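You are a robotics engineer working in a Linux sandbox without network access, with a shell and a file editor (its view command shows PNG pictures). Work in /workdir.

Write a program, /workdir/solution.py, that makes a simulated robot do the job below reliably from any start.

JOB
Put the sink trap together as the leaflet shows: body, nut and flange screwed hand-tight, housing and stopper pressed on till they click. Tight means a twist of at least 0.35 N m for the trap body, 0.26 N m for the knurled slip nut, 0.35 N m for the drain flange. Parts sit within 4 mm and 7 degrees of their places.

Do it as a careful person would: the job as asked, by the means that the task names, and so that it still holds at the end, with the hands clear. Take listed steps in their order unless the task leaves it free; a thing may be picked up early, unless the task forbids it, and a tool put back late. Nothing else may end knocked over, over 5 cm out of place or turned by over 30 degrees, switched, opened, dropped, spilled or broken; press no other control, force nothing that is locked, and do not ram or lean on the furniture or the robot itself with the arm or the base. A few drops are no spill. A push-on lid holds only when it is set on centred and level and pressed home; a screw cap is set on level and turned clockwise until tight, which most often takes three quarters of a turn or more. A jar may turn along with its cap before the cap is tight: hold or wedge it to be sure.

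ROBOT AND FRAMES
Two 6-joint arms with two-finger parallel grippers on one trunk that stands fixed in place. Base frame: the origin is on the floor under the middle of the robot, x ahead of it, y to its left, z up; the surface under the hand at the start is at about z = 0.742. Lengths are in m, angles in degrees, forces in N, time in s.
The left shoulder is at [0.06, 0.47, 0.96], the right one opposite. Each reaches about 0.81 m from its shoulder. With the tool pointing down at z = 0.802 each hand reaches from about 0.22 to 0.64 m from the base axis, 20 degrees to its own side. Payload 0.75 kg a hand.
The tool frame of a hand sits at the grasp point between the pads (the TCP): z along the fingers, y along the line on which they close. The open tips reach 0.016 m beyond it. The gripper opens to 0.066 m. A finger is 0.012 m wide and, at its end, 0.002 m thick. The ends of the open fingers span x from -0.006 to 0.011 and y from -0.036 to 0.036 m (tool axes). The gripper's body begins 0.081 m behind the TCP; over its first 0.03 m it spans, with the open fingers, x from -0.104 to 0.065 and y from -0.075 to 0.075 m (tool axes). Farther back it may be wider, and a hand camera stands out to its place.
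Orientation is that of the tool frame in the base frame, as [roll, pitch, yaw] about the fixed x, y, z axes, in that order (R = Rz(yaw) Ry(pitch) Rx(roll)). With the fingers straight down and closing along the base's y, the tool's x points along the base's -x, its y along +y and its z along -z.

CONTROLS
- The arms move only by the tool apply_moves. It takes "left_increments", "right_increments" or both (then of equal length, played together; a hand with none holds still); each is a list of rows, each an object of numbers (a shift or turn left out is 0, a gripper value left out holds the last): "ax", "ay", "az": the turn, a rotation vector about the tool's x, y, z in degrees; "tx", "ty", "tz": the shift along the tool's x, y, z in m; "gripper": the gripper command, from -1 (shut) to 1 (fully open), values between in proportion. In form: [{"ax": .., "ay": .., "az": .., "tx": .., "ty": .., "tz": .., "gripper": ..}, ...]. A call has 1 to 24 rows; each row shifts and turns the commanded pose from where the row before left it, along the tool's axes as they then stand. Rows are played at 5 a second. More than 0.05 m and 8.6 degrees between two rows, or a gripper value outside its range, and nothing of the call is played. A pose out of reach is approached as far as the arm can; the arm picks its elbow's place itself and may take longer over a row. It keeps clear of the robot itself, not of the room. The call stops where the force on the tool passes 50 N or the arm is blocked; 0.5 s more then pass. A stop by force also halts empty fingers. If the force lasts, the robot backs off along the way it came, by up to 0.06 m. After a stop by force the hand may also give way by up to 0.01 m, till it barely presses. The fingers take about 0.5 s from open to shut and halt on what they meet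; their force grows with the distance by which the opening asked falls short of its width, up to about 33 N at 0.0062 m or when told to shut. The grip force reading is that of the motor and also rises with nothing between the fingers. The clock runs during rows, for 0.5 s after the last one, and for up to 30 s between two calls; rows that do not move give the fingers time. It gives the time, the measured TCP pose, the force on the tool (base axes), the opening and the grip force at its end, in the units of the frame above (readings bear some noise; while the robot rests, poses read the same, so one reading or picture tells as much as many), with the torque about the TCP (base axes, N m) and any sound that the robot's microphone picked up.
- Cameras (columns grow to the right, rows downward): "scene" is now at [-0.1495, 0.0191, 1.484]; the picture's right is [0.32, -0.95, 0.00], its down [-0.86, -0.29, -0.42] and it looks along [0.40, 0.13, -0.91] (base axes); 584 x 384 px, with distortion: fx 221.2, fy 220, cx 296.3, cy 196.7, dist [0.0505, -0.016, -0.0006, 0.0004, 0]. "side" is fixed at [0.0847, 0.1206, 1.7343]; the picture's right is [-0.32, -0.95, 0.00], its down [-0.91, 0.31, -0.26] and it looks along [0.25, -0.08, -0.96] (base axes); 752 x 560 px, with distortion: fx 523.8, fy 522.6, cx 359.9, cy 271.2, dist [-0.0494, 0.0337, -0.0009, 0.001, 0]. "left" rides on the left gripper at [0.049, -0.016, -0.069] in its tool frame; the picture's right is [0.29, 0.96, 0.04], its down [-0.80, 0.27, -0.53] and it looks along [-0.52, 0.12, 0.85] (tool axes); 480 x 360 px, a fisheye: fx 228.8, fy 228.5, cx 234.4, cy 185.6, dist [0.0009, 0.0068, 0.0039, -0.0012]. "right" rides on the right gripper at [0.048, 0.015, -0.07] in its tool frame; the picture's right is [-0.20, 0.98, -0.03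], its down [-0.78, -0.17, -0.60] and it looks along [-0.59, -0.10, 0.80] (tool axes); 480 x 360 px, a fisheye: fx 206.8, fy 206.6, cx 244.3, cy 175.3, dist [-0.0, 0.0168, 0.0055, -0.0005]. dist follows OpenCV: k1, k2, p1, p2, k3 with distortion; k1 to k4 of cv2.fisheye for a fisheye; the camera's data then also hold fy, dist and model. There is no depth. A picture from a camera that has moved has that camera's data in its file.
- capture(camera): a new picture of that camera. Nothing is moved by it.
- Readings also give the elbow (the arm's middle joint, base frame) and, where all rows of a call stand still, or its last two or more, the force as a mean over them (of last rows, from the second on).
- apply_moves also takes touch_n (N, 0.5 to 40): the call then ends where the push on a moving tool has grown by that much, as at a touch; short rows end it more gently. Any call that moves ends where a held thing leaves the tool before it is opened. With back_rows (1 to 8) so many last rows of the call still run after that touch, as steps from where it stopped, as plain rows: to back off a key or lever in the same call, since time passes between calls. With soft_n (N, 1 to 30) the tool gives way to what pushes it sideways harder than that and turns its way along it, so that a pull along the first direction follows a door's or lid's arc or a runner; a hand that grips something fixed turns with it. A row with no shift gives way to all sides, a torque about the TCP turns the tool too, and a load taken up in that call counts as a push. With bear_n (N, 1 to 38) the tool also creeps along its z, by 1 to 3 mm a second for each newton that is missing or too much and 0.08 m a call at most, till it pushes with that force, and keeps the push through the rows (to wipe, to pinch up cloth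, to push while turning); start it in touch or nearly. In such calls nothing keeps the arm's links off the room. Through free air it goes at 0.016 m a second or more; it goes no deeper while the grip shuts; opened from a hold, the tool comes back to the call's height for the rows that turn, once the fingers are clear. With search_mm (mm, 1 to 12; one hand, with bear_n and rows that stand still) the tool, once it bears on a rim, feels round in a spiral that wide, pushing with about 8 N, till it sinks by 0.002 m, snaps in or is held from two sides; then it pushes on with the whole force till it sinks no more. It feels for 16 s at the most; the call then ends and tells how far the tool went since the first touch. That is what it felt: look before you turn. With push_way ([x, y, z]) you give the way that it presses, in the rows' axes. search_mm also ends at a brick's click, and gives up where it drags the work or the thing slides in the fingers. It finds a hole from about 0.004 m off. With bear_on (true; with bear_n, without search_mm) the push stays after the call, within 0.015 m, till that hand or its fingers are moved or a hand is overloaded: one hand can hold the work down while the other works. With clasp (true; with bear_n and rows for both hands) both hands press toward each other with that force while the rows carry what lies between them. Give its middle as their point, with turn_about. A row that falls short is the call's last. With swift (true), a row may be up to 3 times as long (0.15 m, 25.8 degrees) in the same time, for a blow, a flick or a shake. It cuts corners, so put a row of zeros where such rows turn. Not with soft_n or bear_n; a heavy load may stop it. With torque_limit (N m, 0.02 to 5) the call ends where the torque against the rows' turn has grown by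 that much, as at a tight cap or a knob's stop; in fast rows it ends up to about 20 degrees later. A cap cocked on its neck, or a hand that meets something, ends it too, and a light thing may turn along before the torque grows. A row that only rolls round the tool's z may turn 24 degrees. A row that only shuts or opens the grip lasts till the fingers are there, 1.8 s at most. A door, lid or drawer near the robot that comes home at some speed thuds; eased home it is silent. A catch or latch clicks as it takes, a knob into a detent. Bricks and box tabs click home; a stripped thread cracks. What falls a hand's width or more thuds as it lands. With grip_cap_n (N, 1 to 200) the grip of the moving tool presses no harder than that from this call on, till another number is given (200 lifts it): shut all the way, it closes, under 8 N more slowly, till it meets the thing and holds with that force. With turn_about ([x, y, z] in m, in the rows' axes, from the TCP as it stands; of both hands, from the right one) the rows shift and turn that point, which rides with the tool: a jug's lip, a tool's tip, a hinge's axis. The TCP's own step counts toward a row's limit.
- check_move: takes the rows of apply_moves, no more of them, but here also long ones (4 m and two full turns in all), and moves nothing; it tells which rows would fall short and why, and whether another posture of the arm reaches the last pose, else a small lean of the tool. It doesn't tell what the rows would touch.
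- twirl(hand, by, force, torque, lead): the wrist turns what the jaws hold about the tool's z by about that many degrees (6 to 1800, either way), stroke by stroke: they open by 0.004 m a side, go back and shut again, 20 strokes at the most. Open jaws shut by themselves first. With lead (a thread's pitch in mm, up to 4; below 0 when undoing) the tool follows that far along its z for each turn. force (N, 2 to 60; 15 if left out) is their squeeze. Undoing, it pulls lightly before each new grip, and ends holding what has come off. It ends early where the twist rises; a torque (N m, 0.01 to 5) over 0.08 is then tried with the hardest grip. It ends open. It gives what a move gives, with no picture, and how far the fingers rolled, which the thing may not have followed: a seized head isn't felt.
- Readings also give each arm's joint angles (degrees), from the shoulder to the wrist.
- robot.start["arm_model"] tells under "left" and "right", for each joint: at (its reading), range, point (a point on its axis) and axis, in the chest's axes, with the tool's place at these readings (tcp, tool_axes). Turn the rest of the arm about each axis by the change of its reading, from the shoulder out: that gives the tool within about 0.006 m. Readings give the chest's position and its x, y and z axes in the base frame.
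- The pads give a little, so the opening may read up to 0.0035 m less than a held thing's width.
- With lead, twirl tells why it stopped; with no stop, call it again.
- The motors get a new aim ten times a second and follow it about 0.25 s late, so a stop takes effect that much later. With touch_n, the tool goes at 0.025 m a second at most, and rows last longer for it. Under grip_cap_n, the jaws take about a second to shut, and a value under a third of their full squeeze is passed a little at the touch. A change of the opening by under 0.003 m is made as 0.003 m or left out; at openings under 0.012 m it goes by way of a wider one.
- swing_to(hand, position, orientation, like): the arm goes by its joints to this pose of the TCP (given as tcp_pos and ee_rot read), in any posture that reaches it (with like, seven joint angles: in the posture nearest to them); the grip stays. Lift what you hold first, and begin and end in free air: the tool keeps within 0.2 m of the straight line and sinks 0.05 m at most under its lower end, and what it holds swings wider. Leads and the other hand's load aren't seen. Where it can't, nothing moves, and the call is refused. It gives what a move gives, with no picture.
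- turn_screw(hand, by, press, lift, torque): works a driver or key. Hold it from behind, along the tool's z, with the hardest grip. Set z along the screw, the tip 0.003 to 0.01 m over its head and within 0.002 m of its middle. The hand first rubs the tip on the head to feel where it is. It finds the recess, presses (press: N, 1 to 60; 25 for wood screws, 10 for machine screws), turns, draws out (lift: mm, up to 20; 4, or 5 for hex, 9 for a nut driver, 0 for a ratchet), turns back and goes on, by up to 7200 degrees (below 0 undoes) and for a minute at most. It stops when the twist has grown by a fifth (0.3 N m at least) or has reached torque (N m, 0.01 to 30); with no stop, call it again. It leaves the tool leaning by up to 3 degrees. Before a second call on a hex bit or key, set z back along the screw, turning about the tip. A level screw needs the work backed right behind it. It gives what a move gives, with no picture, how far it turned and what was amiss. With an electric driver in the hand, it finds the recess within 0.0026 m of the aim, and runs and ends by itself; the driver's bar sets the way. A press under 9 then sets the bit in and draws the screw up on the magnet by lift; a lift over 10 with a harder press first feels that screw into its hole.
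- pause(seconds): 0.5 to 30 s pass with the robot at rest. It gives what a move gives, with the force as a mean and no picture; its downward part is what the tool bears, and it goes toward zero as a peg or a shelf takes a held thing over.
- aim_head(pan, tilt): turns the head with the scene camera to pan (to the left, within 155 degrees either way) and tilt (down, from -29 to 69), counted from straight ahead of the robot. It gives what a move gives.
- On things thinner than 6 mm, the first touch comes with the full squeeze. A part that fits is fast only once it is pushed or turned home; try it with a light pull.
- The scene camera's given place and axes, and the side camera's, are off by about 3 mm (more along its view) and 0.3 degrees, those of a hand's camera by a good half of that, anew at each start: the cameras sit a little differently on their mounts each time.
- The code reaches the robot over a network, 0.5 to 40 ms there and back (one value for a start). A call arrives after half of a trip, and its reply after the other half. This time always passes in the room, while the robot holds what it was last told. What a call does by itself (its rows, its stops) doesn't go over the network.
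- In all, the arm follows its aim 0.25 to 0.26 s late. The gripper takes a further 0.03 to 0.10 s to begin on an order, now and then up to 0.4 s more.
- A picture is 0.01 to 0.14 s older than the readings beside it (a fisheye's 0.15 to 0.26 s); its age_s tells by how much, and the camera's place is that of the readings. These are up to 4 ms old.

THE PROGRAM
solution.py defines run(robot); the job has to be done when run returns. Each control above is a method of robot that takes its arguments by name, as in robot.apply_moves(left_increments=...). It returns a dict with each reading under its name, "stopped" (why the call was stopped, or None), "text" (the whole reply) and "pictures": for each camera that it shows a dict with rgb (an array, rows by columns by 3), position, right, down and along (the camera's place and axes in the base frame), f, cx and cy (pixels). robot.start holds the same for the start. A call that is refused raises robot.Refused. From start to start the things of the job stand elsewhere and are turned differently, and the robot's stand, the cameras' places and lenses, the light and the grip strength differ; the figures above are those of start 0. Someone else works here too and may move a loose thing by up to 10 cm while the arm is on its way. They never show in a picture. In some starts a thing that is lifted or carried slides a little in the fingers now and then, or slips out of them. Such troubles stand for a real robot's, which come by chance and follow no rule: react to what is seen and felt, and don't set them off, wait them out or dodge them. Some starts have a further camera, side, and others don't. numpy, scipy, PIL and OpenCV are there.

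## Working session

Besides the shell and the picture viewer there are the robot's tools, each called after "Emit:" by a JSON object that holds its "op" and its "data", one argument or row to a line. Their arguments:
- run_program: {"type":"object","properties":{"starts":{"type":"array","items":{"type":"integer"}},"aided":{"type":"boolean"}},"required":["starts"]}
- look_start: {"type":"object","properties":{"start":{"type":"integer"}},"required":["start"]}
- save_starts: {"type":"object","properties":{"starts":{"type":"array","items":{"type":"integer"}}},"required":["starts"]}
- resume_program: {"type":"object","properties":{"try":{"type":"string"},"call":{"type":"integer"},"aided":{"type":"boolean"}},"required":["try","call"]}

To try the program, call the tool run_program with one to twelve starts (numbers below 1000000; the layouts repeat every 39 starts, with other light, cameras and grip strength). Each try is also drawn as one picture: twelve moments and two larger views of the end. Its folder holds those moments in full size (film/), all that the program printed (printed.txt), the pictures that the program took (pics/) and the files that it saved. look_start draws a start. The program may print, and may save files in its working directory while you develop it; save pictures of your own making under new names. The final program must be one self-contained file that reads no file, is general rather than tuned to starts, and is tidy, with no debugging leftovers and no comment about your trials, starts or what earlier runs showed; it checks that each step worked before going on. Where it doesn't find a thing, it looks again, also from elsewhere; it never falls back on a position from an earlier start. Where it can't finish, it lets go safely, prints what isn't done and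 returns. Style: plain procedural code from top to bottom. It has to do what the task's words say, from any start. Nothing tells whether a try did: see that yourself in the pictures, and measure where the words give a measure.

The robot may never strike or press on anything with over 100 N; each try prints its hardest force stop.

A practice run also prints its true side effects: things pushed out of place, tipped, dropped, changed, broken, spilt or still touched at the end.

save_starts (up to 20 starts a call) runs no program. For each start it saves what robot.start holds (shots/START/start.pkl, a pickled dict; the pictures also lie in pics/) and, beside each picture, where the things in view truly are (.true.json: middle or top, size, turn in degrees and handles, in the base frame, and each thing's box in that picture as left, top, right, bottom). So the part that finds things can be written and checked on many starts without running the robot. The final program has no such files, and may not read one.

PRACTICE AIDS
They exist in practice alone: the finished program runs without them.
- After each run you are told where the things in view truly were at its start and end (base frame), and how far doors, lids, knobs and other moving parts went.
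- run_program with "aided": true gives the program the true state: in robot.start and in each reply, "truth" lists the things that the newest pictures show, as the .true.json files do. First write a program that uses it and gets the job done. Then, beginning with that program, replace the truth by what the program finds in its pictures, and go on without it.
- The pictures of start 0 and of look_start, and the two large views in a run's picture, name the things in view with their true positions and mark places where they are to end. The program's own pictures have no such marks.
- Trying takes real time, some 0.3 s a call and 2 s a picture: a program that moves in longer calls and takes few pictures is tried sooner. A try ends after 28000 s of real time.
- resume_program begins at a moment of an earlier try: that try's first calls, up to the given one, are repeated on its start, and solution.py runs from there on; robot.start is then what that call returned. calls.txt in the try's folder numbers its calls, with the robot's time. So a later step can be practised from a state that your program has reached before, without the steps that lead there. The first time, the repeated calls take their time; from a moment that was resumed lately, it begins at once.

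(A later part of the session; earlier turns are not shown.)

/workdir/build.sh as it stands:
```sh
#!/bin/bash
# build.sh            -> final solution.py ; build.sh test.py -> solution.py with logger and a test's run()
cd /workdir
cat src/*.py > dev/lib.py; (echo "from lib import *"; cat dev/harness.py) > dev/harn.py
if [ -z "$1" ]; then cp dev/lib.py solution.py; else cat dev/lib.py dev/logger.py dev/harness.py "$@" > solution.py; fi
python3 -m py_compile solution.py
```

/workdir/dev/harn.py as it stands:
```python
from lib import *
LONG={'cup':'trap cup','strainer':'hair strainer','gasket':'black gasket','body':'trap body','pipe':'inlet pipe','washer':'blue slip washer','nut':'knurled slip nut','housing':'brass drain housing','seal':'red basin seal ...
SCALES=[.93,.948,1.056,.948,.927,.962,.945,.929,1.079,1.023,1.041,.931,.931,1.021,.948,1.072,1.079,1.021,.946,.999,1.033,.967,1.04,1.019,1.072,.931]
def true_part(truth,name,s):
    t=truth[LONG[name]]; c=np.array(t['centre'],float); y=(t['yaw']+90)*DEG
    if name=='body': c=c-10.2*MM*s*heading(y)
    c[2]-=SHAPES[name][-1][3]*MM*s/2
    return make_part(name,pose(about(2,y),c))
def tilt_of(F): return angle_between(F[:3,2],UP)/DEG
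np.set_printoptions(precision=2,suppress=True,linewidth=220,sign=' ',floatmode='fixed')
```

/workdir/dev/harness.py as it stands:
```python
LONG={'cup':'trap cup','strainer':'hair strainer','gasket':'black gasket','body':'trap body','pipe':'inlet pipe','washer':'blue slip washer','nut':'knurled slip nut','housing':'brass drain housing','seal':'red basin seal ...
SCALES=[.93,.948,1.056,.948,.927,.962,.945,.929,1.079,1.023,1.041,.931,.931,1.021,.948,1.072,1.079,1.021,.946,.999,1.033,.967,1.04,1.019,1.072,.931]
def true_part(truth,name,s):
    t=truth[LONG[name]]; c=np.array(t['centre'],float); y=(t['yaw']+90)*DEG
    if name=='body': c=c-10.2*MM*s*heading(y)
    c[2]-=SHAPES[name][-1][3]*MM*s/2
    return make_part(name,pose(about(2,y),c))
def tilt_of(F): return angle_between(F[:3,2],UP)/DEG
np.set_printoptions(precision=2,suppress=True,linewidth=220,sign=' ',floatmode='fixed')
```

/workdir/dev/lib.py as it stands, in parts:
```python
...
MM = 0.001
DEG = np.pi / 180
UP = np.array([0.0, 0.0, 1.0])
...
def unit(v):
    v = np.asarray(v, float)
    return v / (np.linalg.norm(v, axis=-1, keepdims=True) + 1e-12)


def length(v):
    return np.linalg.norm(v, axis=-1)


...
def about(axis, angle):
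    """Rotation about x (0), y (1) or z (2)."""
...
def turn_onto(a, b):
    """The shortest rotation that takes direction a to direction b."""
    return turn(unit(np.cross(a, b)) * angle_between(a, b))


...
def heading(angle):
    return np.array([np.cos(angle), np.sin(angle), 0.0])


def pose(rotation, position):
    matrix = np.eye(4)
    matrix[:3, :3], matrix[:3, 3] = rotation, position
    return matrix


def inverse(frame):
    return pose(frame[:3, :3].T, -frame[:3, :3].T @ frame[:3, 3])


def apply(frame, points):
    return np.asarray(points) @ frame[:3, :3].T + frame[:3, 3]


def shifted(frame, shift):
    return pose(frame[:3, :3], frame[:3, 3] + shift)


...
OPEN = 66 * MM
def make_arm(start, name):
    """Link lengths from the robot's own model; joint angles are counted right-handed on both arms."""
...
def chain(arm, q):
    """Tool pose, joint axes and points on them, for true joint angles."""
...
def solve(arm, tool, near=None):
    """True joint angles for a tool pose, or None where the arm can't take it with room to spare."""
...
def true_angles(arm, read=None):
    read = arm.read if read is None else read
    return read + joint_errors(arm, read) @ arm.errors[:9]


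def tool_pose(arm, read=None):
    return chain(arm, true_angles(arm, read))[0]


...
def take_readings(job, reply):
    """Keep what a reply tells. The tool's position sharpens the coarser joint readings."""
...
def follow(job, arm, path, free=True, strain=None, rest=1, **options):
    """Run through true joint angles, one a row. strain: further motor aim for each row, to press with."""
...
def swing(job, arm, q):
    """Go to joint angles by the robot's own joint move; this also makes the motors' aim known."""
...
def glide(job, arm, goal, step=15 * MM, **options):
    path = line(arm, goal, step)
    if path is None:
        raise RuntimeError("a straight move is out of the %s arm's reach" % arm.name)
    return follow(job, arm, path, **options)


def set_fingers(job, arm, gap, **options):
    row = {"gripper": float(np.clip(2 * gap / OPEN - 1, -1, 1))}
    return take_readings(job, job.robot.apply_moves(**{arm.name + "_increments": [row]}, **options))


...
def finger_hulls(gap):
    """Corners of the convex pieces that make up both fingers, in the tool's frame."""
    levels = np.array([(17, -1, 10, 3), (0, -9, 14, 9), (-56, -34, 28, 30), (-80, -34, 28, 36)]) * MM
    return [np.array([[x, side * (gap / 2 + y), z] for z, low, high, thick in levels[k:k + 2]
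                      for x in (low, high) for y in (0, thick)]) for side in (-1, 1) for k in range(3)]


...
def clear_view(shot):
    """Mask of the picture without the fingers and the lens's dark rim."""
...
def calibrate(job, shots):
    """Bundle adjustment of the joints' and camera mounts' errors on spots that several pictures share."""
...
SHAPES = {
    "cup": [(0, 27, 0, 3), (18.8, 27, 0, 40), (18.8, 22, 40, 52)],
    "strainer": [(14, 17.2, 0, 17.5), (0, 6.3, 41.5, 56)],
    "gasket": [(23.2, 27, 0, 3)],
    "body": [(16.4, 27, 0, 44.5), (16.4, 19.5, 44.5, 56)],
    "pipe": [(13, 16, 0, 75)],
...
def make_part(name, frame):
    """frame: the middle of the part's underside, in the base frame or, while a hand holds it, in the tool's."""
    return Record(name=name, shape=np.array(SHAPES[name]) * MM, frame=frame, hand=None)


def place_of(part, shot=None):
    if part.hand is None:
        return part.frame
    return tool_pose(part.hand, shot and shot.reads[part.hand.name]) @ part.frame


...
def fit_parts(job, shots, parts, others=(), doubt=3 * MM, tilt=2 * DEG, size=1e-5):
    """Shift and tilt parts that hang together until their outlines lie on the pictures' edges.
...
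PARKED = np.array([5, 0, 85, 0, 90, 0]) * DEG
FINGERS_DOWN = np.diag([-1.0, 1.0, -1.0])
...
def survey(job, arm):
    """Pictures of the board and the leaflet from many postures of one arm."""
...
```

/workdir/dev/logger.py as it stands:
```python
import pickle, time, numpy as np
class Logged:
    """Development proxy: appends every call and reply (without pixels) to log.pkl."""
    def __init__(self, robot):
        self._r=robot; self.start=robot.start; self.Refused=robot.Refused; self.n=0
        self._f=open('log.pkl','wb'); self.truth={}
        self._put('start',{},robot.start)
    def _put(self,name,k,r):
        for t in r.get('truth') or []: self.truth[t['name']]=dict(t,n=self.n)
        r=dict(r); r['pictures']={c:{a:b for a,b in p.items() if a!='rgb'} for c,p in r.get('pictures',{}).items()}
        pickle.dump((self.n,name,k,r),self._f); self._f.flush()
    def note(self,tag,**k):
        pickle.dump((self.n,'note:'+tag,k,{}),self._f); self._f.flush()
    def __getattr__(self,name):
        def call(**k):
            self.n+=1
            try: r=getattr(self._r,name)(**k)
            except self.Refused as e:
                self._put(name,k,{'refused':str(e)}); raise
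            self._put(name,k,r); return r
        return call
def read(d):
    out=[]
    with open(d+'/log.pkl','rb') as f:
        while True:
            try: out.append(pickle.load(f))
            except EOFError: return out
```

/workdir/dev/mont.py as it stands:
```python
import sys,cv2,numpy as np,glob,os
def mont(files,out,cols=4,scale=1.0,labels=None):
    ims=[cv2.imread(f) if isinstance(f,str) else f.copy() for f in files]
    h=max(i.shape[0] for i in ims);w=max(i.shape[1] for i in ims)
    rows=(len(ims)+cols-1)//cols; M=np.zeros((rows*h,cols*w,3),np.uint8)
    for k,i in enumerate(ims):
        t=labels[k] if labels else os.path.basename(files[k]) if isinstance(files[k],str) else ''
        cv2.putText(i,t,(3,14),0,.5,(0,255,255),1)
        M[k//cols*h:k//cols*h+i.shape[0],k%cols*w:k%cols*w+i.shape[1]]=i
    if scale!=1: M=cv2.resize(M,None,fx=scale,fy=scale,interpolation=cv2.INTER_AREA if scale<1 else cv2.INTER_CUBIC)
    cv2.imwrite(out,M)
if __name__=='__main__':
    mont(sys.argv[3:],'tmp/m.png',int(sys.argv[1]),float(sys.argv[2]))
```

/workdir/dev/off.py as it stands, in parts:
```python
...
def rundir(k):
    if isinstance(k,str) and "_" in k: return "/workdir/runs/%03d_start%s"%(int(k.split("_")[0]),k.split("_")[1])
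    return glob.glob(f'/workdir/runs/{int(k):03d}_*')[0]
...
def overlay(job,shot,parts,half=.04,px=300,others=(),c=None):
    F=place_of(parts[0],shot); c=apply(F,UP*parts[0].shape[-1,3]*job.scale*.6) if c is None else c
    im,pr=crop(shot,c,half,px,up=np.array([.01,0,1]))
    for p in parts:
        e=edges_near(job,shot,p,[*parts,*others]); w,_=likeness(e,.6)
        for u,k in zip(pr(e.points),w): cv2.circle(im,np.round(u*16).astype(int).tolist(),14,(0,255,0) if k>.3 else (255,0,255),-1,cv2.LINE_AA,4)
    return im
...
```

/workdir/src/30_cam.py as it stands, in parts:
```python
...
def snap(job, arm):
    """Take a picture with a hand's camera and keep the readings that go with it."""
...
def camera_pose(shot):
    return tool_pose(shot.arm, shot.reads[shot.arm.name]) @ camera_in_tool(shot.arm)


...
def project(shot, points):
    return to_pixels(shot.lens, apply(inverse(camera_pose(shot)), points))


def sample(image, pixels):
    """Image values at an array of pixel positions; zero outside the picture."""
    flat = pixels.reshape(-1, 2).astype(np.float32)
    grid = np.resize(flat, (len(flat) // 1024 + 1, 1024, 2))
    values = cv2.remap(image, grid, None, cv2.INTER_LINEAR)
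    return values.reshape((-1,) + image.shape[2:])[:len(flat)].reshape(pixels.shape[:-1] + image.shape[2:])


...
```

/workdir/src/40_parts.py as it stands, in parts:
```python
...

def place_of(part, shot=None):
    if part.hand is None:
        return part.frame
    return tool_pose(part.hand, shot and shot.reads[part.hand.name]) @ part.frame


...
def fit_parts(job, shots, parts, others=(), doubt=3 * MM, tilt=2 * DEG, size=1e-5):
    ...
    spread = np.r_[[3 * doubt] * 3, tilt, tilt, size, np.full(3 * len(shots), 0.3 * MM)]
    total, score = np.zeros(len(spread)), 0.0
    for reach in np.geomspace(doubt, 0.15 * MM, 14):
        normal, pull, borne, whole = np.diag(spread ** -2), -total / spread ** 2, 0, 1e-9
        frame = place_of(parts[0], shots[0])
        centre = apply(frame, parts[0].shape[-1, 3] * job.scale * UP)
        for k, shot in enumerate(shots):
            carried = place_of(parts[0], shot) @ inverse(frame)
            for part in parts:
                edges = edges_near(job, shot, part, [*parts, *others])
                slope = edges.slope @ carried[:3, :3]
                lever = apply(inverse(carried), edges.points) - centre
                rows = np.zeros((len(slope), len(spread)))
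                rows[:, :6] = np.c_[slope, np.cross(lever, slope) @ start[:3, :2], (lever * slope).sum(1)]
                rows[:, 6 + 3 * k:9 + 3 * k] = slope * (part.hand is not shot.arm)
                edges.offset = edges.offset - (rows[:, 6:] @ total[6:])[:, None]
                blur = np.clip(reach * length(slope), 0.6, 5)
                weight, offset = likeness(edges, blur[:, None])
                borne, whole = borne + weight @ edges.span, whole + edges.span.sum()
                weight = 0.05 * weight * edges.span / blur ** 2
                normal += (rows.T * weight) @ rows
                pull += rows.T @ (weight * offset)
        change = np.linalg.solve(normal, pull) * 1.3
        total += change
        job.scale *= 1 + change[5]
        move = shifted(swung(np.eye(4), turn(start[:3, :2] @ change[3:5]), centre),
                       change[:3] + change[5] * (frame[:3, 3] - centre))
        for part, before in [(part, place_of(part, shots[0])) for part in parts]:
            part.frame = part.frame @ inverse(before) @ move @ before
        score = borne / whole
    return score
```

```bash
cd /workdir && cat > src/60_moves.py <<'E'


# ---------------------------------------------------------------- moving clear of things

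TIP = np.array([4 * MM, 0, 16 * MM])
HAND_BOXES = np.array([[(-36, -76, -112), (31, 76, -75)], [(-112, -22, -136), (-36, 22, -96)],
                       [(36, -29, -92), (64, 29, -64)], [(-42, -42, -230), (42, 42, -112)]]) * MM


def hand_points(gap):
    """Points that fill the fingers, and points that fill the rest of the hand, in the tool's frame."""
    fingers = [hull[:4] * k + hull[4:] * (1 - k) for hull in finger_hulls(gap) for k in np.linspace(0, 1, 5)]
    fingers += [(level[:2] + level[2:]) / 2 for level in fingers]
    boxes = [np.stack(np.meshgrid(*[np.linspace(a, b, int((b - a) / 0.022) + 2) for a, b in box.T]), -1)
             for box in HAND_BOXES]
    return np.vstack(fingers), np.vstack([box.reshape(-1, 3) for box in boxes])


def part_points(job, part):
    """Points round a part, in its own frame."""
    ring = np.array([heading(angle) for angle in np.arange(12) * 30 * DEG])
    points = [outer * ring + z * UP for _, outer, low, high in part.shape for z in (low, high)]
    if part.name == "body":
        points.append(ring[:, ::-1] * 15 * MM + [48 * MM, 0, 28 * MM])
    return np.vstack(points) * job.scale


def distance_to(job, part, points):
    local = apply(inverse(place_of(part)), points) / job.scale
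    radius, z = length(local[:, :2]), local[:, 2]
    gaps = [(radius - outer, np.maximum(low - z, z - high)) for _, outer, low, high in part.shape]
    if part.name == "body":
        gaps.append((np.hypot(local[:, 1], z - 28 * MM) - 15 * MM, abs(local[:, 0] - 24 * MM) - 24 * MM))
    gaps = np.moveaxis(gaps, 1, 2)
    return (length(np.maximum(gaps, 0)) + np.minimum(gaps.max(2), 0)).min() * job.scale


def clearance(job, arm, tool, gap, skip=(), load=None):
    """Room between a hand at this pose, with any load in it, and everything round it."""
    fingers, body = hand_points(gap)
    if load is not None:
        fingers = np.vstack([fingers, load])
    points = apply(tool, np.vstack([fingers, body]))
    room = [points[len(fingers):, 2].min() - job.board - 8 * MM,
            length(np.maximum(abs(apply(inverse(job.leaflet.frame), points)) - job.leaflet.half, 0)).min()]
    return min(room + [distance_to(job, part, points) for part in job.parts.values()
                       if part.hand is None and part.name not in skip])


def nearest_posture(arm, tool, near):
    """Joint angles for a pose, drawn in toward the shoulder if it is out of reach."""
    inward = unit((arm.shoulder - tool[:3, 3]) * [1, 1, 0])
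    for draw in np.arange(0, 0.2, 0.004):
        q = solve(arm, shifted(tool, inward * draw), near)
        if q is not None:
            return q
    return PARKED


def eased(arm, first, last, step):
    """Joint angles from first to last, gently at both ends."""
    one, two = chain(arm, first)[0], chain(arm, last)[0]
    count = int(max(length(two[:3, 3] - one[:3, 3]) / step, abs(last - first).max() / (6 * DEG))) + 1
    return [first + (last - first) * (1 - np.cos(np.pi * k / count)) / 2 for k in range(1, count + 1)]


def travel(job, arm, goal):
    """Go to a tool pose: up, across at the lowest height that clears everything, and down."""
    first = true_angles(arm)
    last = nearest_posture(arm, goal, None)
    ends = [chain(arm, q)[0] for q in (first, last)]
    load = arm.holds and apply(arm.holds.frame, part_points(job, arm.holds))
    for height in job.board + np.arange(0.04, 0.38, 0.03):
        rise, over = [nearest_posture(arm, shifted(tool, UP * max(height - tool[2, 3], 0)), q)
                      for tool, q in zip(ends, (first, last))]
        if all(clearance(job, arm, chain(arm, q)[0], arm.gap, load=load) > 10 * MM
               for q in [rise] + eased(arm, rise, over, 20 * MM)):
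            break
    stops = [first, rise, over, last]
    path = [q for one, two in zip(stops, stops[1:]) for q in eased(arm, one, two, 20 * MM)]
    if follow(job, arm, path)["stopped"]:
        raise RuntimeError("the %s arm was stopped on its way" % arm.name)


def settle(job, arm, goal, way=-UP, lead_in=4 * MM, within=0.3 * MM):
    """Creep up to a pose along a line, taking out the sideways error on the way."""
    for left in [lead_in, lead_in / 2] + [0] * 5:
        glide(job, arm, shifted(goal, -way * left), 5 * MM)
        miss = apply(goal, TIP) - apply(tool_pose(arm), TIP)
        if left == 0 and length(np.cross(miss, way)) < within and length(miss) < 3 * within:
            break
    return miss


def grip_pose(frame, height, yaw, lean):
    """Tool pose with the fingertips at this height on the axis of a part's frame."""
    rotation = turn_onto(UP, frame[:3, 2]) @ about(2, yaw) @ about(1, -lean) @ FINGERS_DOWN
    return pose(rotation, apply(frame, (height + 6 * MM) * UP) - rotation @ (TIP - 6 * MM * UP))
E
cat >> dev/harness.py <<'E'
import pickle,copy,time
def checkpoint(job):
    r=job.robot; sh=getattr(job,'shots',None); job.robot=None; job.shots=None
    pickle.dump(job,open('state_%d.pkl'%r.n,'wb')); job.robot=r; job.shots=sh; print('checkpoint',r.n)
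def restore(robot,run,n):
    job=pickle.load(open('/workdir/runs/%s/state_%d.pkl'%(run,n),'rb')); job.robot=Logged(robot); job.robot.n=n
    return job
def near_views(shots,p,n=8):
    c=p.frame[:3,3]+UP*p.shape[-1,3]
    v=[s for s in shots if sample(clear_view(s),project(s,c[None]))[0]>0]
    return sorted(v,key=lambda s:length(camera_pose(s)[:3,3]-c))[:n]
def parts_from_truth(job,shots,truth):
    job.scale=truth['inlet pipe']['size'][2]/.075
    off=np.zeros(3)
    for it in range(3):
        job.parts={}; d=[]
        for n in SHAPES:
            p=true_part(truth,n,job.scale); c=p.frame[:3,3].copy(); p.frame[:3,3]+=off
            fit_parts(job,near_views(shots,p),[p],doubt=(5,3,2)[it]*MM,tilt=(8 if truth[LONG[n]].get('tilt',0)>3 else .1)*DEG,size=.01 if it==1 and n in('seal','gasket') else 1e-5); job.parts[n]=p; d.append(p.frame[:3,3]-c)
        off=np.median(d,0)
    job.off=off; job.board=job.parts['seal'].frame[2,3]-7.5*MM
    t=truth['sink trap leaflet']; job.leaflet=Record(frame=pose(about(2,(t['yaw']+90)*DEG)@about(1,36*DEG),t['centre']),half=np.array([.005,.21,.165]))
def setup(robot):
    robot=Logged(robot); s=robot.start
    job=Record(robot=robot,arms=[make_arm(s,h) for h in('left','right')]); take_readings(job,s)
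    for a in job.arms: swing(job,a,PARKED)
    shots=[x for a in job.arms for x in survey(job,a)]
    calibrate(job,shots); parts_from_truth(job,shots,robot.truth); print('scale',job.scale,'off',job.off/MM)
    checkpoint(job); return job
def state(job,arm,tag=''):
    T=tool_pose(arm); r=job.reply
    snd=[l for l in r['text'].split('\n') if 'ound' in l or 'click' in l or 'hear' in l]
    print(job.robot.n,tag,'tip',(apply(T,TIP)-[0,0,job.board])/MM,'gap %.1f gf %.1f'%(arm.gap/MM,r[arm.name+'_gripper_force']),'F',arm.force,'M',arm.moment,'dq',(arm.aim-arm.read)/DEG,r['stopped'] or '',*snd)
E
cat > tmp/x0.py <<'E'
TIPZ=dict(cup=20,strainer=43,gasket=-1.5,body=45.5,pipe=55,washer=-1,nut=2,housing=17,seal=0,flange=14,stopper=18)
def width(job,p,z): return 2*job.scale*max(o for i,o,l,h in p.shape if h>z*MM)
def outward(arm,c): return np.arctan2(*(c-arm.shoulder)[1::-1])
def look(job,arm,parts,tag,doubt=2*MM,tilt=.1*DEG):
    sh=snap(job,arm); b=place_of(parts[0]).copy()
    sc=fit_parts(job,[sh],parts,list(job.parts.values()),doubt=doubt,tilt=tilt); a=place_of(parts[0])
    print(job.robot.n,tag,parts[0].name,'score %.2f'%sc,'moved',(a[:3,3]-b[:3,3])/MM,'tilt',a[:2,2]/DEG)
    job.robot.note('look',errors=[x.errors for x in job.arms],scale=job.scale,fit=[p.name for p in parts],parts={p.name:(p.frame,p.hand and p.hand.name) for p in job.parts.values()},label=tag)
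    return sh
def pick(job,arm,name,lean=0,yaw=None,cap=200,z=None):
    p=job.parts[name]; z=TIPZ[name] if z is None else z
    yaw=outward(arm,p.frame[:3,3]) if yaw is None else yaw*DEG
    G=lambda:grip_pose(p.frame,z*MM*job.scale,yaw,lean*DEG)
    up=(p.shape[-1,3]-z*MM)*job.scale+15*MM
    set_fingers(job,arm,OPEN); travel(job,arm,shifted(G(),UP*up)); look(job,arm,[p],'pre')
    set_fingers(job,arm,width(job,p,z)+12*MM)
    print('miss',settle(job,arm,G())/MM)
    set_fingers(job,arm,0,grip_cap_n=cap); state(job,arm,'shut w=%.1f'%(width(job,p,z)/MM))
    p.frame=inverse(tool_pose(arm))@p.frame; p.hand=arm; arm.holds=p
    look(job,arm,[p],'gripped',tilt=3*DEG)
    glide(job,arm,shifted(G(),UP*25*MM),5*MM); state(job,arm,'lifted')
    look(job,arm,[p],'lifted',tilt=3*DEG); print('in hand',p.frame[:3,3]/MM,p.frame[:3,2])
def over(job,arm,base,z,yaw=None):
    """tool pose that puts the held part's underside at height z on base's axis"""
    p=arm.holds; yaw=outward(arm,base[:3,3]) if yaw is None else yaw*DEG
    R=about(2,yaw)@FINGERS_DOWN; R=turn_onto(R@p.frame[:3,2],base[:3,2])@R
    return pose(R,apply(base,z*UP)-R@p.frame[:3,3])
def release(job,arm,extra=8*MM):
    p=arm.holds; p.frame=place_of(p); p.hand=None; arm.holds=None
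    set_fingers(job,arm,arm.gap+extra); state(job,arm,'released')
def lower(job,arm,seen,z0,z1,yaw=None,step=2):
    base=job.parts['cup'].frame; p=arm.holds; seen=[job.parts[n] for n in seen]
    H=over(job,arm,base,z0*MM*job.scale+15*MM,yaw)
    travel(job,arm,shifted(H,-unit(H[:3,0]*[1,1,0])*25*MM)); look(job,arm,[p],'hover',tilt=3*DEG); look(job,arm,seen,'target')
    base=shifted(seen[0].frame,UP*(base[2,3]-seen[0].frame[2,3]))
    glide(job,arm,over(job,arm,base,z0*MM*job.scale+10*MM,yaw),5*MM)
    print('miss',settle(job,arm,over(job,arm,base,z0*MM*job.scale+2*MM,yaw))/MM)
    for z in np.arange(z0,z1-.1,-step):
        glide(job,arm,over(job,arm,base,z*MM*job.scale,yaw),1*MM,free=False)
        state(job,arm,'z %.0f at %s'%(z,apply(inverse(base),place_of(p)[:3,3])/MM/job.scale))
    return base
def leave(job,arm,dz=50*MM):
    glide(job,arm,shifted(tool_pose(arm),UP*dz),8*MM); set_fingers(job,arm,OPEN); snap(job,arm)
def tell(job,*names):
    T=job.robot.truth; c=true_part(T,'cup',job.scale).frame[:3,3]
    for n in names:
        if LONG[n] in T: t=T[LONG[n]]; print('  true',n,(true_part(T,n,job.scale).frame[:3,3]-(c if n!='cup' else 0))/MM/(job.scale if n!='cup' else 1),'yaw',t['yaw'],'tilt',t.get('tilt'),'@',t['n'])
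E
cat > tmp/e5.py <<'E'
def run(robot):
    job=setup(robot); L,R=job.arms
    pick(job,L,'strainer',lean=28); lower(job,L,['cup'],52,4,step=6); release(job,L); leave(job,L); tell(job,'cup','strainer'); checkpoint(job)
    pick(job,L,'gasket',lean=15,yaw=0,cap=3); checkpoint(job); lower(job,L,['cup'],52,40); release(job,L); leave(job,L); tell(job,'cup','gasket')
    travel(job,L,chain(L,PARKED)[0]); checkpoint(job)
    pick(job,R,'body'); checkpoint(job); lower(job,R,['cup'],52,36); snap(job,R); tell(job,'cup','body'); checkpoint(job)
E
./build.sh tmp/x0.py tmp/e5.py
```

```text
(no output)
```

Emit:
{"op": "run_program", "data": {
  "starts": [2],
  "aided": true
}}

```text
start 2: the program crashed; ended at 110 s after 101 calls; force stops 0; side effects: trap basket is still touched; picture: runs/009_start2/film.png
truly, at the start (base frame, m): trap cup middle [0.419, -0.024, 0.779], turned -100.0 degrees; hair strainer middle [0.484, -0.032, 0.781], turned 93.0 degrees; black gasket middle [0.4, 0.291, 0.76], turned -69.0 degrees; inlet pipe middle [0.552, 0.211, 0.791], turned -22.0 degrees; blue slip washer middle [0.393, 0.201, 0.762], turned 109.0 degrees; red basin seal middle [0.385, 0.122, 0.762], turned -94.0 degrees; trap body middle [0.345, -0.085, 0.781], turned -104.0 degrees; knurled slip nut middle [0.561, 0.022, 0.761], turned 38.0 degrees; brass drain housing middle [0.553, -0.133, 0.772], turned 160.0 degrees; drain flange middle [0.487, -0.179, 0.762], turned -21.0 degrees; pop-up stopper middle [0.271, -0.243, 0.76], turned -157.0 degrees; plumbing board middle [0.442, -0.003, 0.752], turned -94.0 degrees; sink trap leaflet middle [0.754, -0.028, 0.878], turned -91.0 degrees
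truly, at the end (base frame, m): trap cup middle [0.419, -0.024, 0.779], turned -100.0 degrees; hair strainer middle [0.484, -0.032, 0.781], turned 93.0 degrees; black gasket middle [0.4, 0.291, 0.76], turned -69.0 degrees; inlet pipe middle [0.552, 0.211, 0.791], turned -22.0 degrees; blue slip washer middle [0.393, 0.201, 0.762], turned 109.0 degrees; red basin seal middle [0.385, 0.122, 0.762], turned -94.0 degrees; trap body middle [0.345, -0.085, 0.781], turned -104.0 degrees; knurled slip nut middle [0.561, 0.022, 0.761], turned 38.0 degrees; brass drain housing middle [0.553, -0.133, 0.772], turned 160.0 degrees; drain flange middle [0.487, -0.179, 0.762], turned -21.0 degrees; pop-up stopper middle [0.271, -0.243, 0.76], turned -157.0 degrees; plumbing board middle [0.442, -0.003, 0.752], turned -94.0 degrees; sink trap leaflet middle [0.754, -0.028, 0.878], turned -91.0 degrees; coral towel middle [0.594, -0.549, 0.767], its own corners [[0.561, -0.434, 0.752], [0.516, -0.539, 0.752], [0.488, -0.656, 0.753], [0.592, -0.455, 0.788]], 29% lying open
scale 1.0549897154526064 off [ 4.08 -0.87 -0.92]
checkpoint 88
92 pre strainer score 0.47 moved [-0.04  0.29  0.61] tilt [-0.00  0.00]
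miss [ 0.20 -0.13 -0.62]
100 shut w=13.3 tip [489.71 -34.43  47.19] gap 12.1 gf 30.9 F [-2.91  2.82  0.94] M [ 0.01  0.12 -0.03] dq [ 0.07 -0.79 -1.03  0.17  0.19 -0.11] 
Traceback (most recent call last):
  File "solution.py", line 866, in run
    pick(job,L,'strainer',lean=28); lower(job,L,['cup'],52,4,step=6); release(job,L); leave(job,L); tell(job,'cup','strainer'); checkpoint(job)
    ~~~~^^^^^^^^^^^^^^^^^^^^^^^^^^
  File "solution.py", line 836, in pick
    look(job,arm,[p],'gripped',tilt=3*DEG)
    ~~~~^^^^^^^^^^^^^^^^^^^^^^^^^^^^^^^^^^
  File "solution.py", line 822, in look
    sc=fit_parts(job,[sh],parts,list(job.parts.values()),doubt=doubt,tilt=tilt); a=place_of(parts[0])
  File "solution.py", line 610, in fit_parts
    change = np.linalg.solve(normal, pull) * 1.3
             ~~~~~~~~~~~~~~~^^^^^^^^^^^^^^
numpy.linalg.LinAlgError: Singular matrix
```

```bash
cd /workdir && python3 - <<'E'
s=open('src/40_parts.py').read()
s=s.replace('''def place_of(part, shot=None):
    if part.hand is None:
        return part.frame
    return tool_pose(part.hand, shot and shot.reads[part.hand.name]) @ part.frame
''','''def carrier_of(part, shot=None):
    return np.eye(4) if part.hand is None else tool_pose(part.hand, shot and shot.reads[part.hand.name])


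def place_of(part, shot=None):
    return carrier_of(part, shot) @ part.frame
''')
s=s.replace('''        for part, before in [(part, place_of(part, shots[0])) for part in parts]:
            part.frame = part.frame @ inverse(before) @ move @ before
''','''        for part in parts:
            part.frame = inverse(carrier_of(part, shots[0])) @ move @ place_of(part, shots[0])
''')
open('src/40_parts.py','w').write(s)
E
sed -i "s/job=setup(robot)/job=restore(robot,'009_start2',88)/" tmp/e5.py; ./build.sh tmp/x0.py tmp/e5.py; sed -n 84,92p runs/009_start2/calls.txt | cut -c1-150
```

```text
84 78.2 s capture
85 79.0 s swing_to
86 80.0 s apply_moves
87 80.0 s capture
88 83.2 s swing_to
89 93.5 s apply_moves
90 98.9 s apply_moves
91 101.2 s apply_moves
92 101.3 s capture
```

Emit:
{"op": "resume_program", "data": {
  "try": "009_start2",
  "call": 88,
  "aided": true
}}

```text
start 2: the program crashed; ended at 101 s after 14 calls; force stops 0; side effects: trap basket is still touched; picture: runs/010_start2/film.png
truly, at the start (base frame, m): trap cup middle [0.419, -0.024, 0.779], turned -100.0 degrees; hair strainer middle [0.484, -0.032, 0.781], turned 93.0 degrees; black gasket middle [0.4, 0.291, 0.76], turned -69.0 degrees; inlet pipe middle [0.552, 0.211, 0.791], turned -22.0 degrees; blue slip washer middle [0.393, 0.201, 0.762], turned 109.0 degrees; red basin seal middle [0.385, 0.122, 0.762], turned -94.0 degrees; trap body middle [0.345, -0.085, 0.781], turned -104.0 degrees; knurled slip nut middle [0.561, 0.022, 0.761], turned 38.0 degrees; brass drain housing middle [0.553, -0.133, 0.772], turned 160.0 degrees; drain flange middle [0.487, -0.179, 0.762], turned -21.0 degrees; pop-up stopper middle [0.271, -0.243, 0.76], turned -157.0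 degrees; plumbing board middle [0.442, -0.003, 0.752], turned -94.0 degrees; sink trap leaflet middle [0.754, -0.028, 0.878], turned -91.0 degrees
truly, at the end (base frame, m): trap cup middle [0.419, -0.024, 0.779], turned -100.0 degrees; hair strainer middle [0.484, -0.031, 0.781], turned 92.0 degrees; black gasket middle [0.4, 0.291, 0.76], turned -69.0 degrees; inlet pipe middle [0.552, 0.211, 0.791], turned -22.0 degrees; blue slip washer middle [0.393, 0.201, 0.762], turned 109.0 degrees; red basin seal middle [0.385, 0.122, 0.762], turned -94.0 degrees; trap body middle [0.345, -0.085, 0.781], turned -104.0 degrees; knurled slip nut middle [0.561, 0.022, 0.761], turned 38.0 degrees; brass drain housing middle [0.553, -0.133, 0.772], turned 160.0 degrees; drain flange middle [0.487, -0.179, 0.762], turned -21.0 degrees; pop-up stopper middle [0.271, -0.243, 0.76], turned -157.0 degrees; plumbing board middle [0.442, -0.003, 0.752], turned -94.0 degrees; sink trap leaflet middle [0.754, -0.028, 0.878], turned -91.0 degrees; coral towel middle [0.594, -0.549, 0.767], its own corners [[0.561, -0.434, 0.752], [0.516, -0.539, 0.752], [0.488, -0.656, 0.753], [0.592, -0.455, 0.788]], 29% lying open
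92 pre strainer score 0.47 moved [ 0.19  0.29  0.32] tilt [ 0.00  0.00]
miss [-0.15  0.89 -0.68]
101 shut w=13.3 tip [490.51 -35.25  47.13] gap 12.2 gf 30.5 F [-2.15  2.39 -0.05] M [-0.04 -0.15  0.01] dq [ 0.08 -1.44 -0.71  0.15 -0.08 -0.14] 
102 gripped strainer score 0.50 moved [ 0.72 -0.03 -0.03] tilt [-0.46  0.06]
Traceback (most recent call last):
  File "solution.py", line 868, in run
    pick(job,L,'strainer',lean=28); lower(job,L,['cup'],52,4,step=6); release(job,L); leave(job,L); tell(job,'cup','strainer'); checkpoint(job)
    ~~~~^^^^^^^^^^^^^^^^^^^^^^^^^^
  File "solution.py", line 839, in pick
    glide(job,arm,shifted(G(),UP*25*MM),5*MM); state(job,arm,'lifted')
    ~~~~~^^^^^^^^^^^^^^^^^^^^^^^^^^^^^^^^^^^^
  File "solution.py", line 267, in glide
    raise RuntimeError("a straight move is out of the %s arm's reach" % arm.name)
RuntimeError: a straight move is out of the left arm's reach
```

```bash
cd /workdir && sed -i "s/glide(job,arm,shifted(G(),UP\*25\*MM),5\*MM)/glide(job,arm,shifted(tool_pose(arm),UP*25*MM),5*MM)/" tmp/x0.py; ./build.sh tmp/x0.py tmp/e5.py
```

```text
(no output)
```

Emit:
{"op": "resume_program", "data": {
  "try": "009_start2",
  "call": 88,
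  "aided": true
}}

```text
start 2: the program ran to its end; ended at 253 s after 109 calls; force stops 0; side effects: trap body is still touched; picture: runs/011_start2/film.png
truly, at the start (base frame, m): trap cup middle [0.419, -0.024, 0.779], turned -100.0 degrees; hair strainer middle [0.484, -0.032, 0.781], turned 93.0 degrees; black gasket middle [0.4, 0.291, 0.76], turned -69.0 degrees; inlet pipe middle [0.552, 0.211, 0.791], turned -22.0 degrees; blue slip washer middle [0.393, 0.201, 0.762], turned 109.0 degrees; red basin seal middle [0.385, 0.122, 0.762], turned -94.0 degrees; trap body middle [0.345, -0.085, 0.781], turned -104.0 degrees; knurled slip nut middle [0.561, 0.022, 0.761], turned 38.0 degrees; brass drain housing middle [0.553, -0.133, 0.772], turned 160.0 degrees; drain flange middle [0.487, -0.179, 0.762], turned -21.0 degrees; pop-up stopper middle [0.271, -0.243, 0.76], turned -157.0 degrees; plumbing board middle [0.442, -0.003, 0.752], turned -94.0 degrees; sink trap leaflet middle [0.754, -0.028, 0.878], turned -91.0 degrees
truly, at the end (base frame, m): trap cup middle [0.419, -0.023, 0.78], turned -102.0 degrees; hair strainer middle [0.42, -0.021, 0.791], turned 92.0 degrees; black gasket middle [0.401, 0.286, 0.76], turned -73.0 degrees; inlet pipe middle [0.553, 0.211, 0.791], turned -22.0 degrees; blue slip washer middle [0.393, 0.201, 0.762], turned 109.0 degrees; red basin seal middle [0.385, 0.121, 0.762], turned -94.0 degrees; trap body middle [0.431, -0.024, 0.834], turned -110.0 degrees; knurled slip nut middle [0.561, 0.022, 0.761], turned 38.0 degrees; brass drain housing middle [0.554, -0.133, 0.772], turned 160.0 degrees; drain flange middle [0.487, -0.179, 0.762], turned -21.0 degrees; pop-up stopper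 middle [0.271, -0.243, 0.76], turned -157.0 degrees; plumbing board middle [0.442, -0.003, 0.752], turned -94.0 degrees; sink trap leaflet middle [0.754, -0.028, 0.878], turned -91.0 degrees
 cup [419.00 -26.00 751.57] yaw -101.0 tilt 0 @ 162
  true gasket [-17.06 295.74   6.49] yaw -73.0 tilt 0 @ 162
checkpoint 164
168 pre body score 0.41 moved [-0.81 -0.17  1.74] tilt [ 0.01 -0.00]
miss [ 0.03  0.03 -0.80]
173 shut w=41.1 tip [337.90 -82.96  49.08] gap 40.3 gf 31.0 F [-3.29 -3.97  1.54] M [ 0.07  0.10  0.06] dq [-0.21 -0.30 -0.75  0.24 -0.17  0.12] 
174 gripped body score 0.37 moved [ 0.23  0.73 -0.42] tilt [ 0.10 -0.74]
175 lifted tip [337.08 -84.60  70.13] gap 40.3 gf 30.8 F [ 1.10  0.20 -4.80] M [ 0.12 -0.11  0.00] dq [-0.12 -2.13 -1.20  0.07  0.36  0.22] 
176 lifted body score 0.34 moved [ 1.45  0.41 -0.49] tilt [-1.08 -0.84]
in hand [ 2.44 -0.64 65.72] [ 0.03  0.01 -1.00]
checkpoint 176
178 hover body score 0.31 moved [-1.33  0.03 -0.02] tilt [ 1.71  0.59]
179 target cup score 0.00 moved [ 0.00  0.00  0.00] tilt [-0.05  0.02]
miss [-0.49 -0.55 -0.37]
188 z 52 at [-0.01 -0.38 50.44] tip [422.26 -24.88 101.81] gap 40.2 gf 30.7 F [-2.50 -2.30 -4.60] M [ 0.03  0.02 -0.02] dq [ 0.29 -1.00 -1.40 -0.11  0.40 -0.07] 
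189 z 50 at [ 0.55 -0.13 49.68] tip [422.79 -24.79 101.01] gap 40.2 gf 30.8 F [ 3.30  3.80  6.40] M [-0.18  0.23  0.01] dq [ 0.29 -0.50 -1.28  0.05  0.35 -0.02] 
190 z 48 at [  0.59   0.02  49.77] tip [422.88 -24.61 101.10] gap 40.2 gf 30.4 F [-2.70 -4.50  1.30] M [-0.02  0.03 -0.02] dq [ 0.30 -0.34 -0.63  0.26 -0.23  0.09] 
191 z 46 at [  0.60   0.06  49.77] tip [422.89 -24.58 101.10] gap 40.2 gf 30.7 F [-3.20 -4.20  3.50] M [-0.07  0.07  0.02] dq [ 0.30 -0.35 -0.33  0.26 -0.57  0.15] 
192 z 44 at [  0.99   1.09  49.68] tip [423.43 -23.67 101.01] gap 40.2 gf 30.9 F [-1.50 -4.00 10.80] M [-0.19  0.19 -0.02] dq [ 0.29 -0.47  0.40  0.24 -0.99  0.06] 
193 z 42 at [  2.09   2.59  50.05] tip [424.47 -22.84 101.38] gap 40.2 gf 30.9 F [ 3.50  4.80  4.80] M [-0.25  0.14 -0.02] dq [ 0.31 -1.31 -0.44  0.21 -0.11 -0.09] 
194 z 40 at [  2.75   4.01  50.05] tip [425.09 -21.85 101.37] gap 40.0 gf 31.7 F [  2.20   2.30  13.00] M [-0.16  0.07 -0.02] dq [ 0.30  0.68 -0.94  0.23  0.49 -0.10] 
195 z 38 at [  3.50   5.71  50.24] tip [426.14 -20.31 101.58] gap 40.0 gf 31.0 F [-3.20 -5.60 10.90] M [ 0.06 -0.06 -0.02] dq [ 0.30  0.15  0.54  0.20 -0.32  0.01] 
196 z 36 at [  3.53   6.49  50.16] tip [426.19 -19.76 101.48] gap 40.0 gf 31.1 F [  1.60   0.60  14.60] M [-0.10  0.06 -0.02] dq [ 0.29  0.52  0.22  0.13 -0.08  0.21] 
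  true cup [419.00 -23.00 752.57] yaw -102.0 tilt 3 @ 197
  true body [  1.79   2.54  49.19] yaw -110.0 tilt 3 @ 197
checkpoint 197
```

```bash
cd /workdir && head -48 runs/011_start2/printed.txt | cut -c1-200; cat > dev/looks.py <<'E'
"""looks.py RUN [first last]: overlay of every noted fit"""
from off import *
def replay(k):
    d=rundir(k); L=read(d); st=glob.glob(d+'/state_*.pkl') or glob.glob('/workdir/runs/*_'+d.split('_')[-1]+'/state_*.pkl')
    job=pickle.load(open(st[0],'rb')); job.truth={}
    job,shots=load(k,job)
    for n,tag,kw,i in job.notes:
        if tag!='look': continue
        for a,e in zip(job.arms,kw['errors']): a.errors=e
        job.scale=kw['scale']
        for nm,(F,h) in kw['parts'].items():
            job.parts[nm]=p=make_part(nm,F); p.hand=h and job.arms[h=='right']
        yield job,shots[i-1],kw,n
if __name__=='__main__':
    a,b=(int(sys.argv[2]),int(sys.argv[3])) if len(sys.argv)>2 else (0,1e9); ims=[];lab=[]
    for job,sh,kw,n in replay(sys.argv[1]):
        if a<=n<=b: ims.append(overlay(job,sh,[job.parts[x] for x in kw['fit']],.055,320,list(job.parts.values()))); lab.append('%d %s'%(n,kw['label']))
    mont(ims,'/workdir/tmp/m.png',5,1,lab)
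E
python3 dev/looks.py 11
```

```text
92 pre strainer score 0.47 moved [ 0.25  0.22  0.17] tilt [ 0.00  0.01]
miss [ 0.25  0.34 -0.05]
101 shut w=13.3 tip [489.77 -34.97  46.15] gap 12.2 gf 30.5 F [-4.55  5.15  0.73] M [ 0.01 -0.10  0.01] dq [ 0.14 -0.67 -0.56 -0.30 -0.45  0.48] 
102 gripped strainer score 0.49 moved [ 0.70  0.07  0.12] tilt [-0.75 -0.24]
103 lifted tip [489.76 -35.22  70.32] gap 12.2 gf 31.0 F [-0.20 -0.60 -2.50] M [-0.03 -0.08  0.01] dq [ 0.10 -2.51 -1.07 -0.15  0.23  0.32] 
104 lifted strainer score 0.49 moved [ 0.20 -0.16 -0.20] tilt [-0.95 -0.00]
in hand [ 27.50   1.13  55.82] [-0.46 -0.01 -0.89]
106 hover strainer score 0.49 moved [ 0.21 -0.23 -0.16] tilt [-0.29  0.47]
107 target cup score 0.64 moved [-1.06  0.92  0.78] tilt [-0.01  0.00]
miss [-0.14 -0.34  0.06]
116 z 52 at [-1.04  0.94 51.70] tip [422.23 -25.61 100.47] gap 12.2 gf 30.7 F [-2.40  2.00  0.40] M [ 0.07  0.12 -0.02] dq [-0.04 -0.53 -0.79 -0.24 -0.17  0.14] 
117 z 46 at [ 0.07 -0.02 47.35] tip [423.14 -26.59  95.89] gap 12.2 gf 30.9 F [ 1.10 -1.20  2.50] M [ 0.05  0.05 -0.01] dq [-0.07 -0.50  0.27 -0.16 -0.45 -0.17] 
118 z 40 at [ 0.66 -0.20 41.65] tip [423.72 -26.89  89.88] gap 12.2 gf 31.0 F [ 0.80 -1.00  1.70] M [ 0.07  0.03 -0.01] dq [-0.11 -0.59  0.51 -0.08 -0.61 -0.17] 
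119 z 34 at [ 0.54 -0.13 35.48] tip [423.61 -26.81  83.36] gap 12.2 gf 31.1 F [ 1.10 -0.40  1.90] M [ 0.09  0.06  0.00] dq [-0.10 -0.58  0.47 -0.03 -0.58 -0.14] 
120 z 28 at [  0.57   0.01  28.55] tip [423.66 -26.60  76.06] gap 12.2 gf 31.2 F [ 0.80 -1.00  2.00] M [ 0.04  0.05  0.01] dq [-0.12 -0.59  0.26  0.04 -0.28 -0.11] 
121 z 22 at [  0.61   0.03  23.23] tip [423.67 -26.54  70.45] gap 12.2 gf 30.4 F [ 1.30 -1.50  2.20] M [ 0.08  0.06  0.02] dq [-0.12 -0.48  0.17  0.07 -0.23 -0.09] 
122 z 16 at [  0.35   0.28  17.43] tip [423.46 -26.25  64.33] gap 12.2 gf 30.8 F [ 1.30 -1.40  2.50] M [ 0.09  0.09  0.04] dq [-0.11 -0.40  0.08  0.04 -0.24 -0.07] 
123 z 10 at [ 0.18  0.24  9.35] tip [423.31 -26.33  55.80] gap 12.2 gf 31.1 F [ 0.20 -0.60  2.60] M [ 0.03  0.05  0.00] dq [-0.09 -0.64  0.11  0.03 -0.12  0.01] 
124 z 4 at [ 1.45 -0.64  8.06] tip [424.25 -27.22  54.45] gap 12.2 gf 31.4 F [-0.70  1.30  6.40] M [ 0.13 -0.03  0.01] dq [-0.11 -0.21  0.19 -0.03 -0.21  0.15] 
125 released tip [422.85 -26.59  48.78] gap 20.2 gf 0.0 F [-0.81  0.74  2.54] M [-0.09 -0.06  0.01] dq [-0.02 -0.76  0.24 -0.10 -0.24  0.36] 
  true cup [418.00 -24.00 751.57] yaw -101.0 tilt 0 @ 128
  true strainer [ 0.00  0.00  7.48] yaw 88.0 tilt 0 @ 128
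checkpoint 128
131 pre gasket score 0.72 moved [ 0.51  0.24  0.76] tilt [ 0.00 -0.00]
miss [-0.03 -0.22 -0.72]
137 shut w=57.0 tip [ 408.16  285.20    6.95] gap 38.6 gf 2.1 F [-2.85  0.26  4.15] M [-0.21  0.02 -0.03] dq [ 0.81 -0.43 -0.20 -0.54  0.25  1.06] 
138 gripped gasket score 0.21 moved [ 2.78  2.02 -3.36] tilt [-1.56  0.76]
139 lifted tip [ 408.78  285.65   31.88] gap 5.1 gf 0.0 F [ 0.30 -0.60 -2.20] M [ 0.08  0.06 -0.02] dq [ 0.13 -1.65 -0.71 -0.35  0.16  0.52] 
140 lifted gasket score 0.17 moved [ 0.41 -0.01 -0.10] tilt [-2.08 -0.37]
in hand [  3.32   7.20  18.75] [-0.23 -0.02 -0.97]
checkpoint 140
142 hover gasket score 0.08 moved [-1.33  0.31 -0.90] tilt [-0.21  0.49]
143 target cup score 0.44 moved [ 0.51 -0.31 -1.58] tilt [-0.05  0.02]
miss [-2.02  2.69 -6.37]
152 z 52 at [ 3.05 -2.44 59.91] tip [419.95 -30.99  67.15] gap 0.0 gf 13.4 F [  1.10   0.20  23.00] M [ 0.22  0.18  0.05] dq [-0.21  1.14  1.27  0.03 -0.09  0.03] 
153 z 50 at [ 3.00 -2.46 59.94] tip [419.89 -30.98  67.18] gap 0.0 gf 13.2 F [-4.20  6.30 20.70] M [-0.06  0.00  0.03] dq [-0.23  1.58  0.78 -0.09  0.25  0.15] 
154 z 48 at [ 3.47 -3.02 59.92] tip [420.27 -31.64  67.16] gap 0.0 gf 13.1 F [-3.30  5.10 20.50] M [ 0.15  0.09  0.00] dq [-0.23  1.43  0.94 -0.09 -0.14  0.05] 
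155 z 46 at [ 4.02 -3.82 59.86] tip [420.68 -32.55  67.11] gap 0.0 gf 13.1 F [-0.90  3.10 24.90] M [ 0.19  0.13  0.01] dq [-0.25  1.76  1.18  0.08  0.04 -0.17] 
156 z 44 at [ 4.21 -3.69 59.83] tip [420.88 -32.47  67.03] gap 0.0 gf 13.3 F [-1.50  2.70 24.20] M [ 0.10  0.03  0.02] dq [-0.14  2.03  1.04 -0.17  0.30  0.01] 
157 z 42 at [ 4.13 -3.95 59.82] tip [420.77 -32.71  67.04] gap 0.0 gf 13.4 F [-3.90  4.90 22.70] M [ 0.05  0.09  0.00] dq [-0.06  2.27  0.96 -0.32  0.28  0.24] 
158 z 40 at [ 4.05 -5.41 58.81] tip [420.40 -34.18  65.99] gap 0.0 gf 13.2 F [-4.20  3.70 23.10] M [ 0.07  0.21 -0.05] dq [ 0.03  1.93  1.77 -0.14 -0.44 -0.05] 
159 released tip [414.34 -32.34  48.23] gap 5.7 gf 0.0 F [-1.24  0.28 15.91] M [ 0.16 -0.30 -0.06] dq [ 0.40  0.44  1.46 -0.15 -0.30 -0.85] 
  true cup [419.00 -26.00 751.57] yaw -101.0 tilt 0 @ 162
  true gasket [-17.06 295.74   6.49] yaw -73.0 tilt 0 @ 162
checkpoint 164
168 pre body score 0.41 moved [-0.81 -0.17  1.74] tilt [ 0.01 -0.00]
miss [ 0.03  0.03 -0.80]
173 shut w=41.1 tip [337.90 -82.96  49.08] gap 40.3 gf 31.0 F [-3.29 -3.97  1.54] M [ 0.07  0.10  0.06] dq [-0.21 -0.30 -0.75  0.24 -0.17  0.12] 
```

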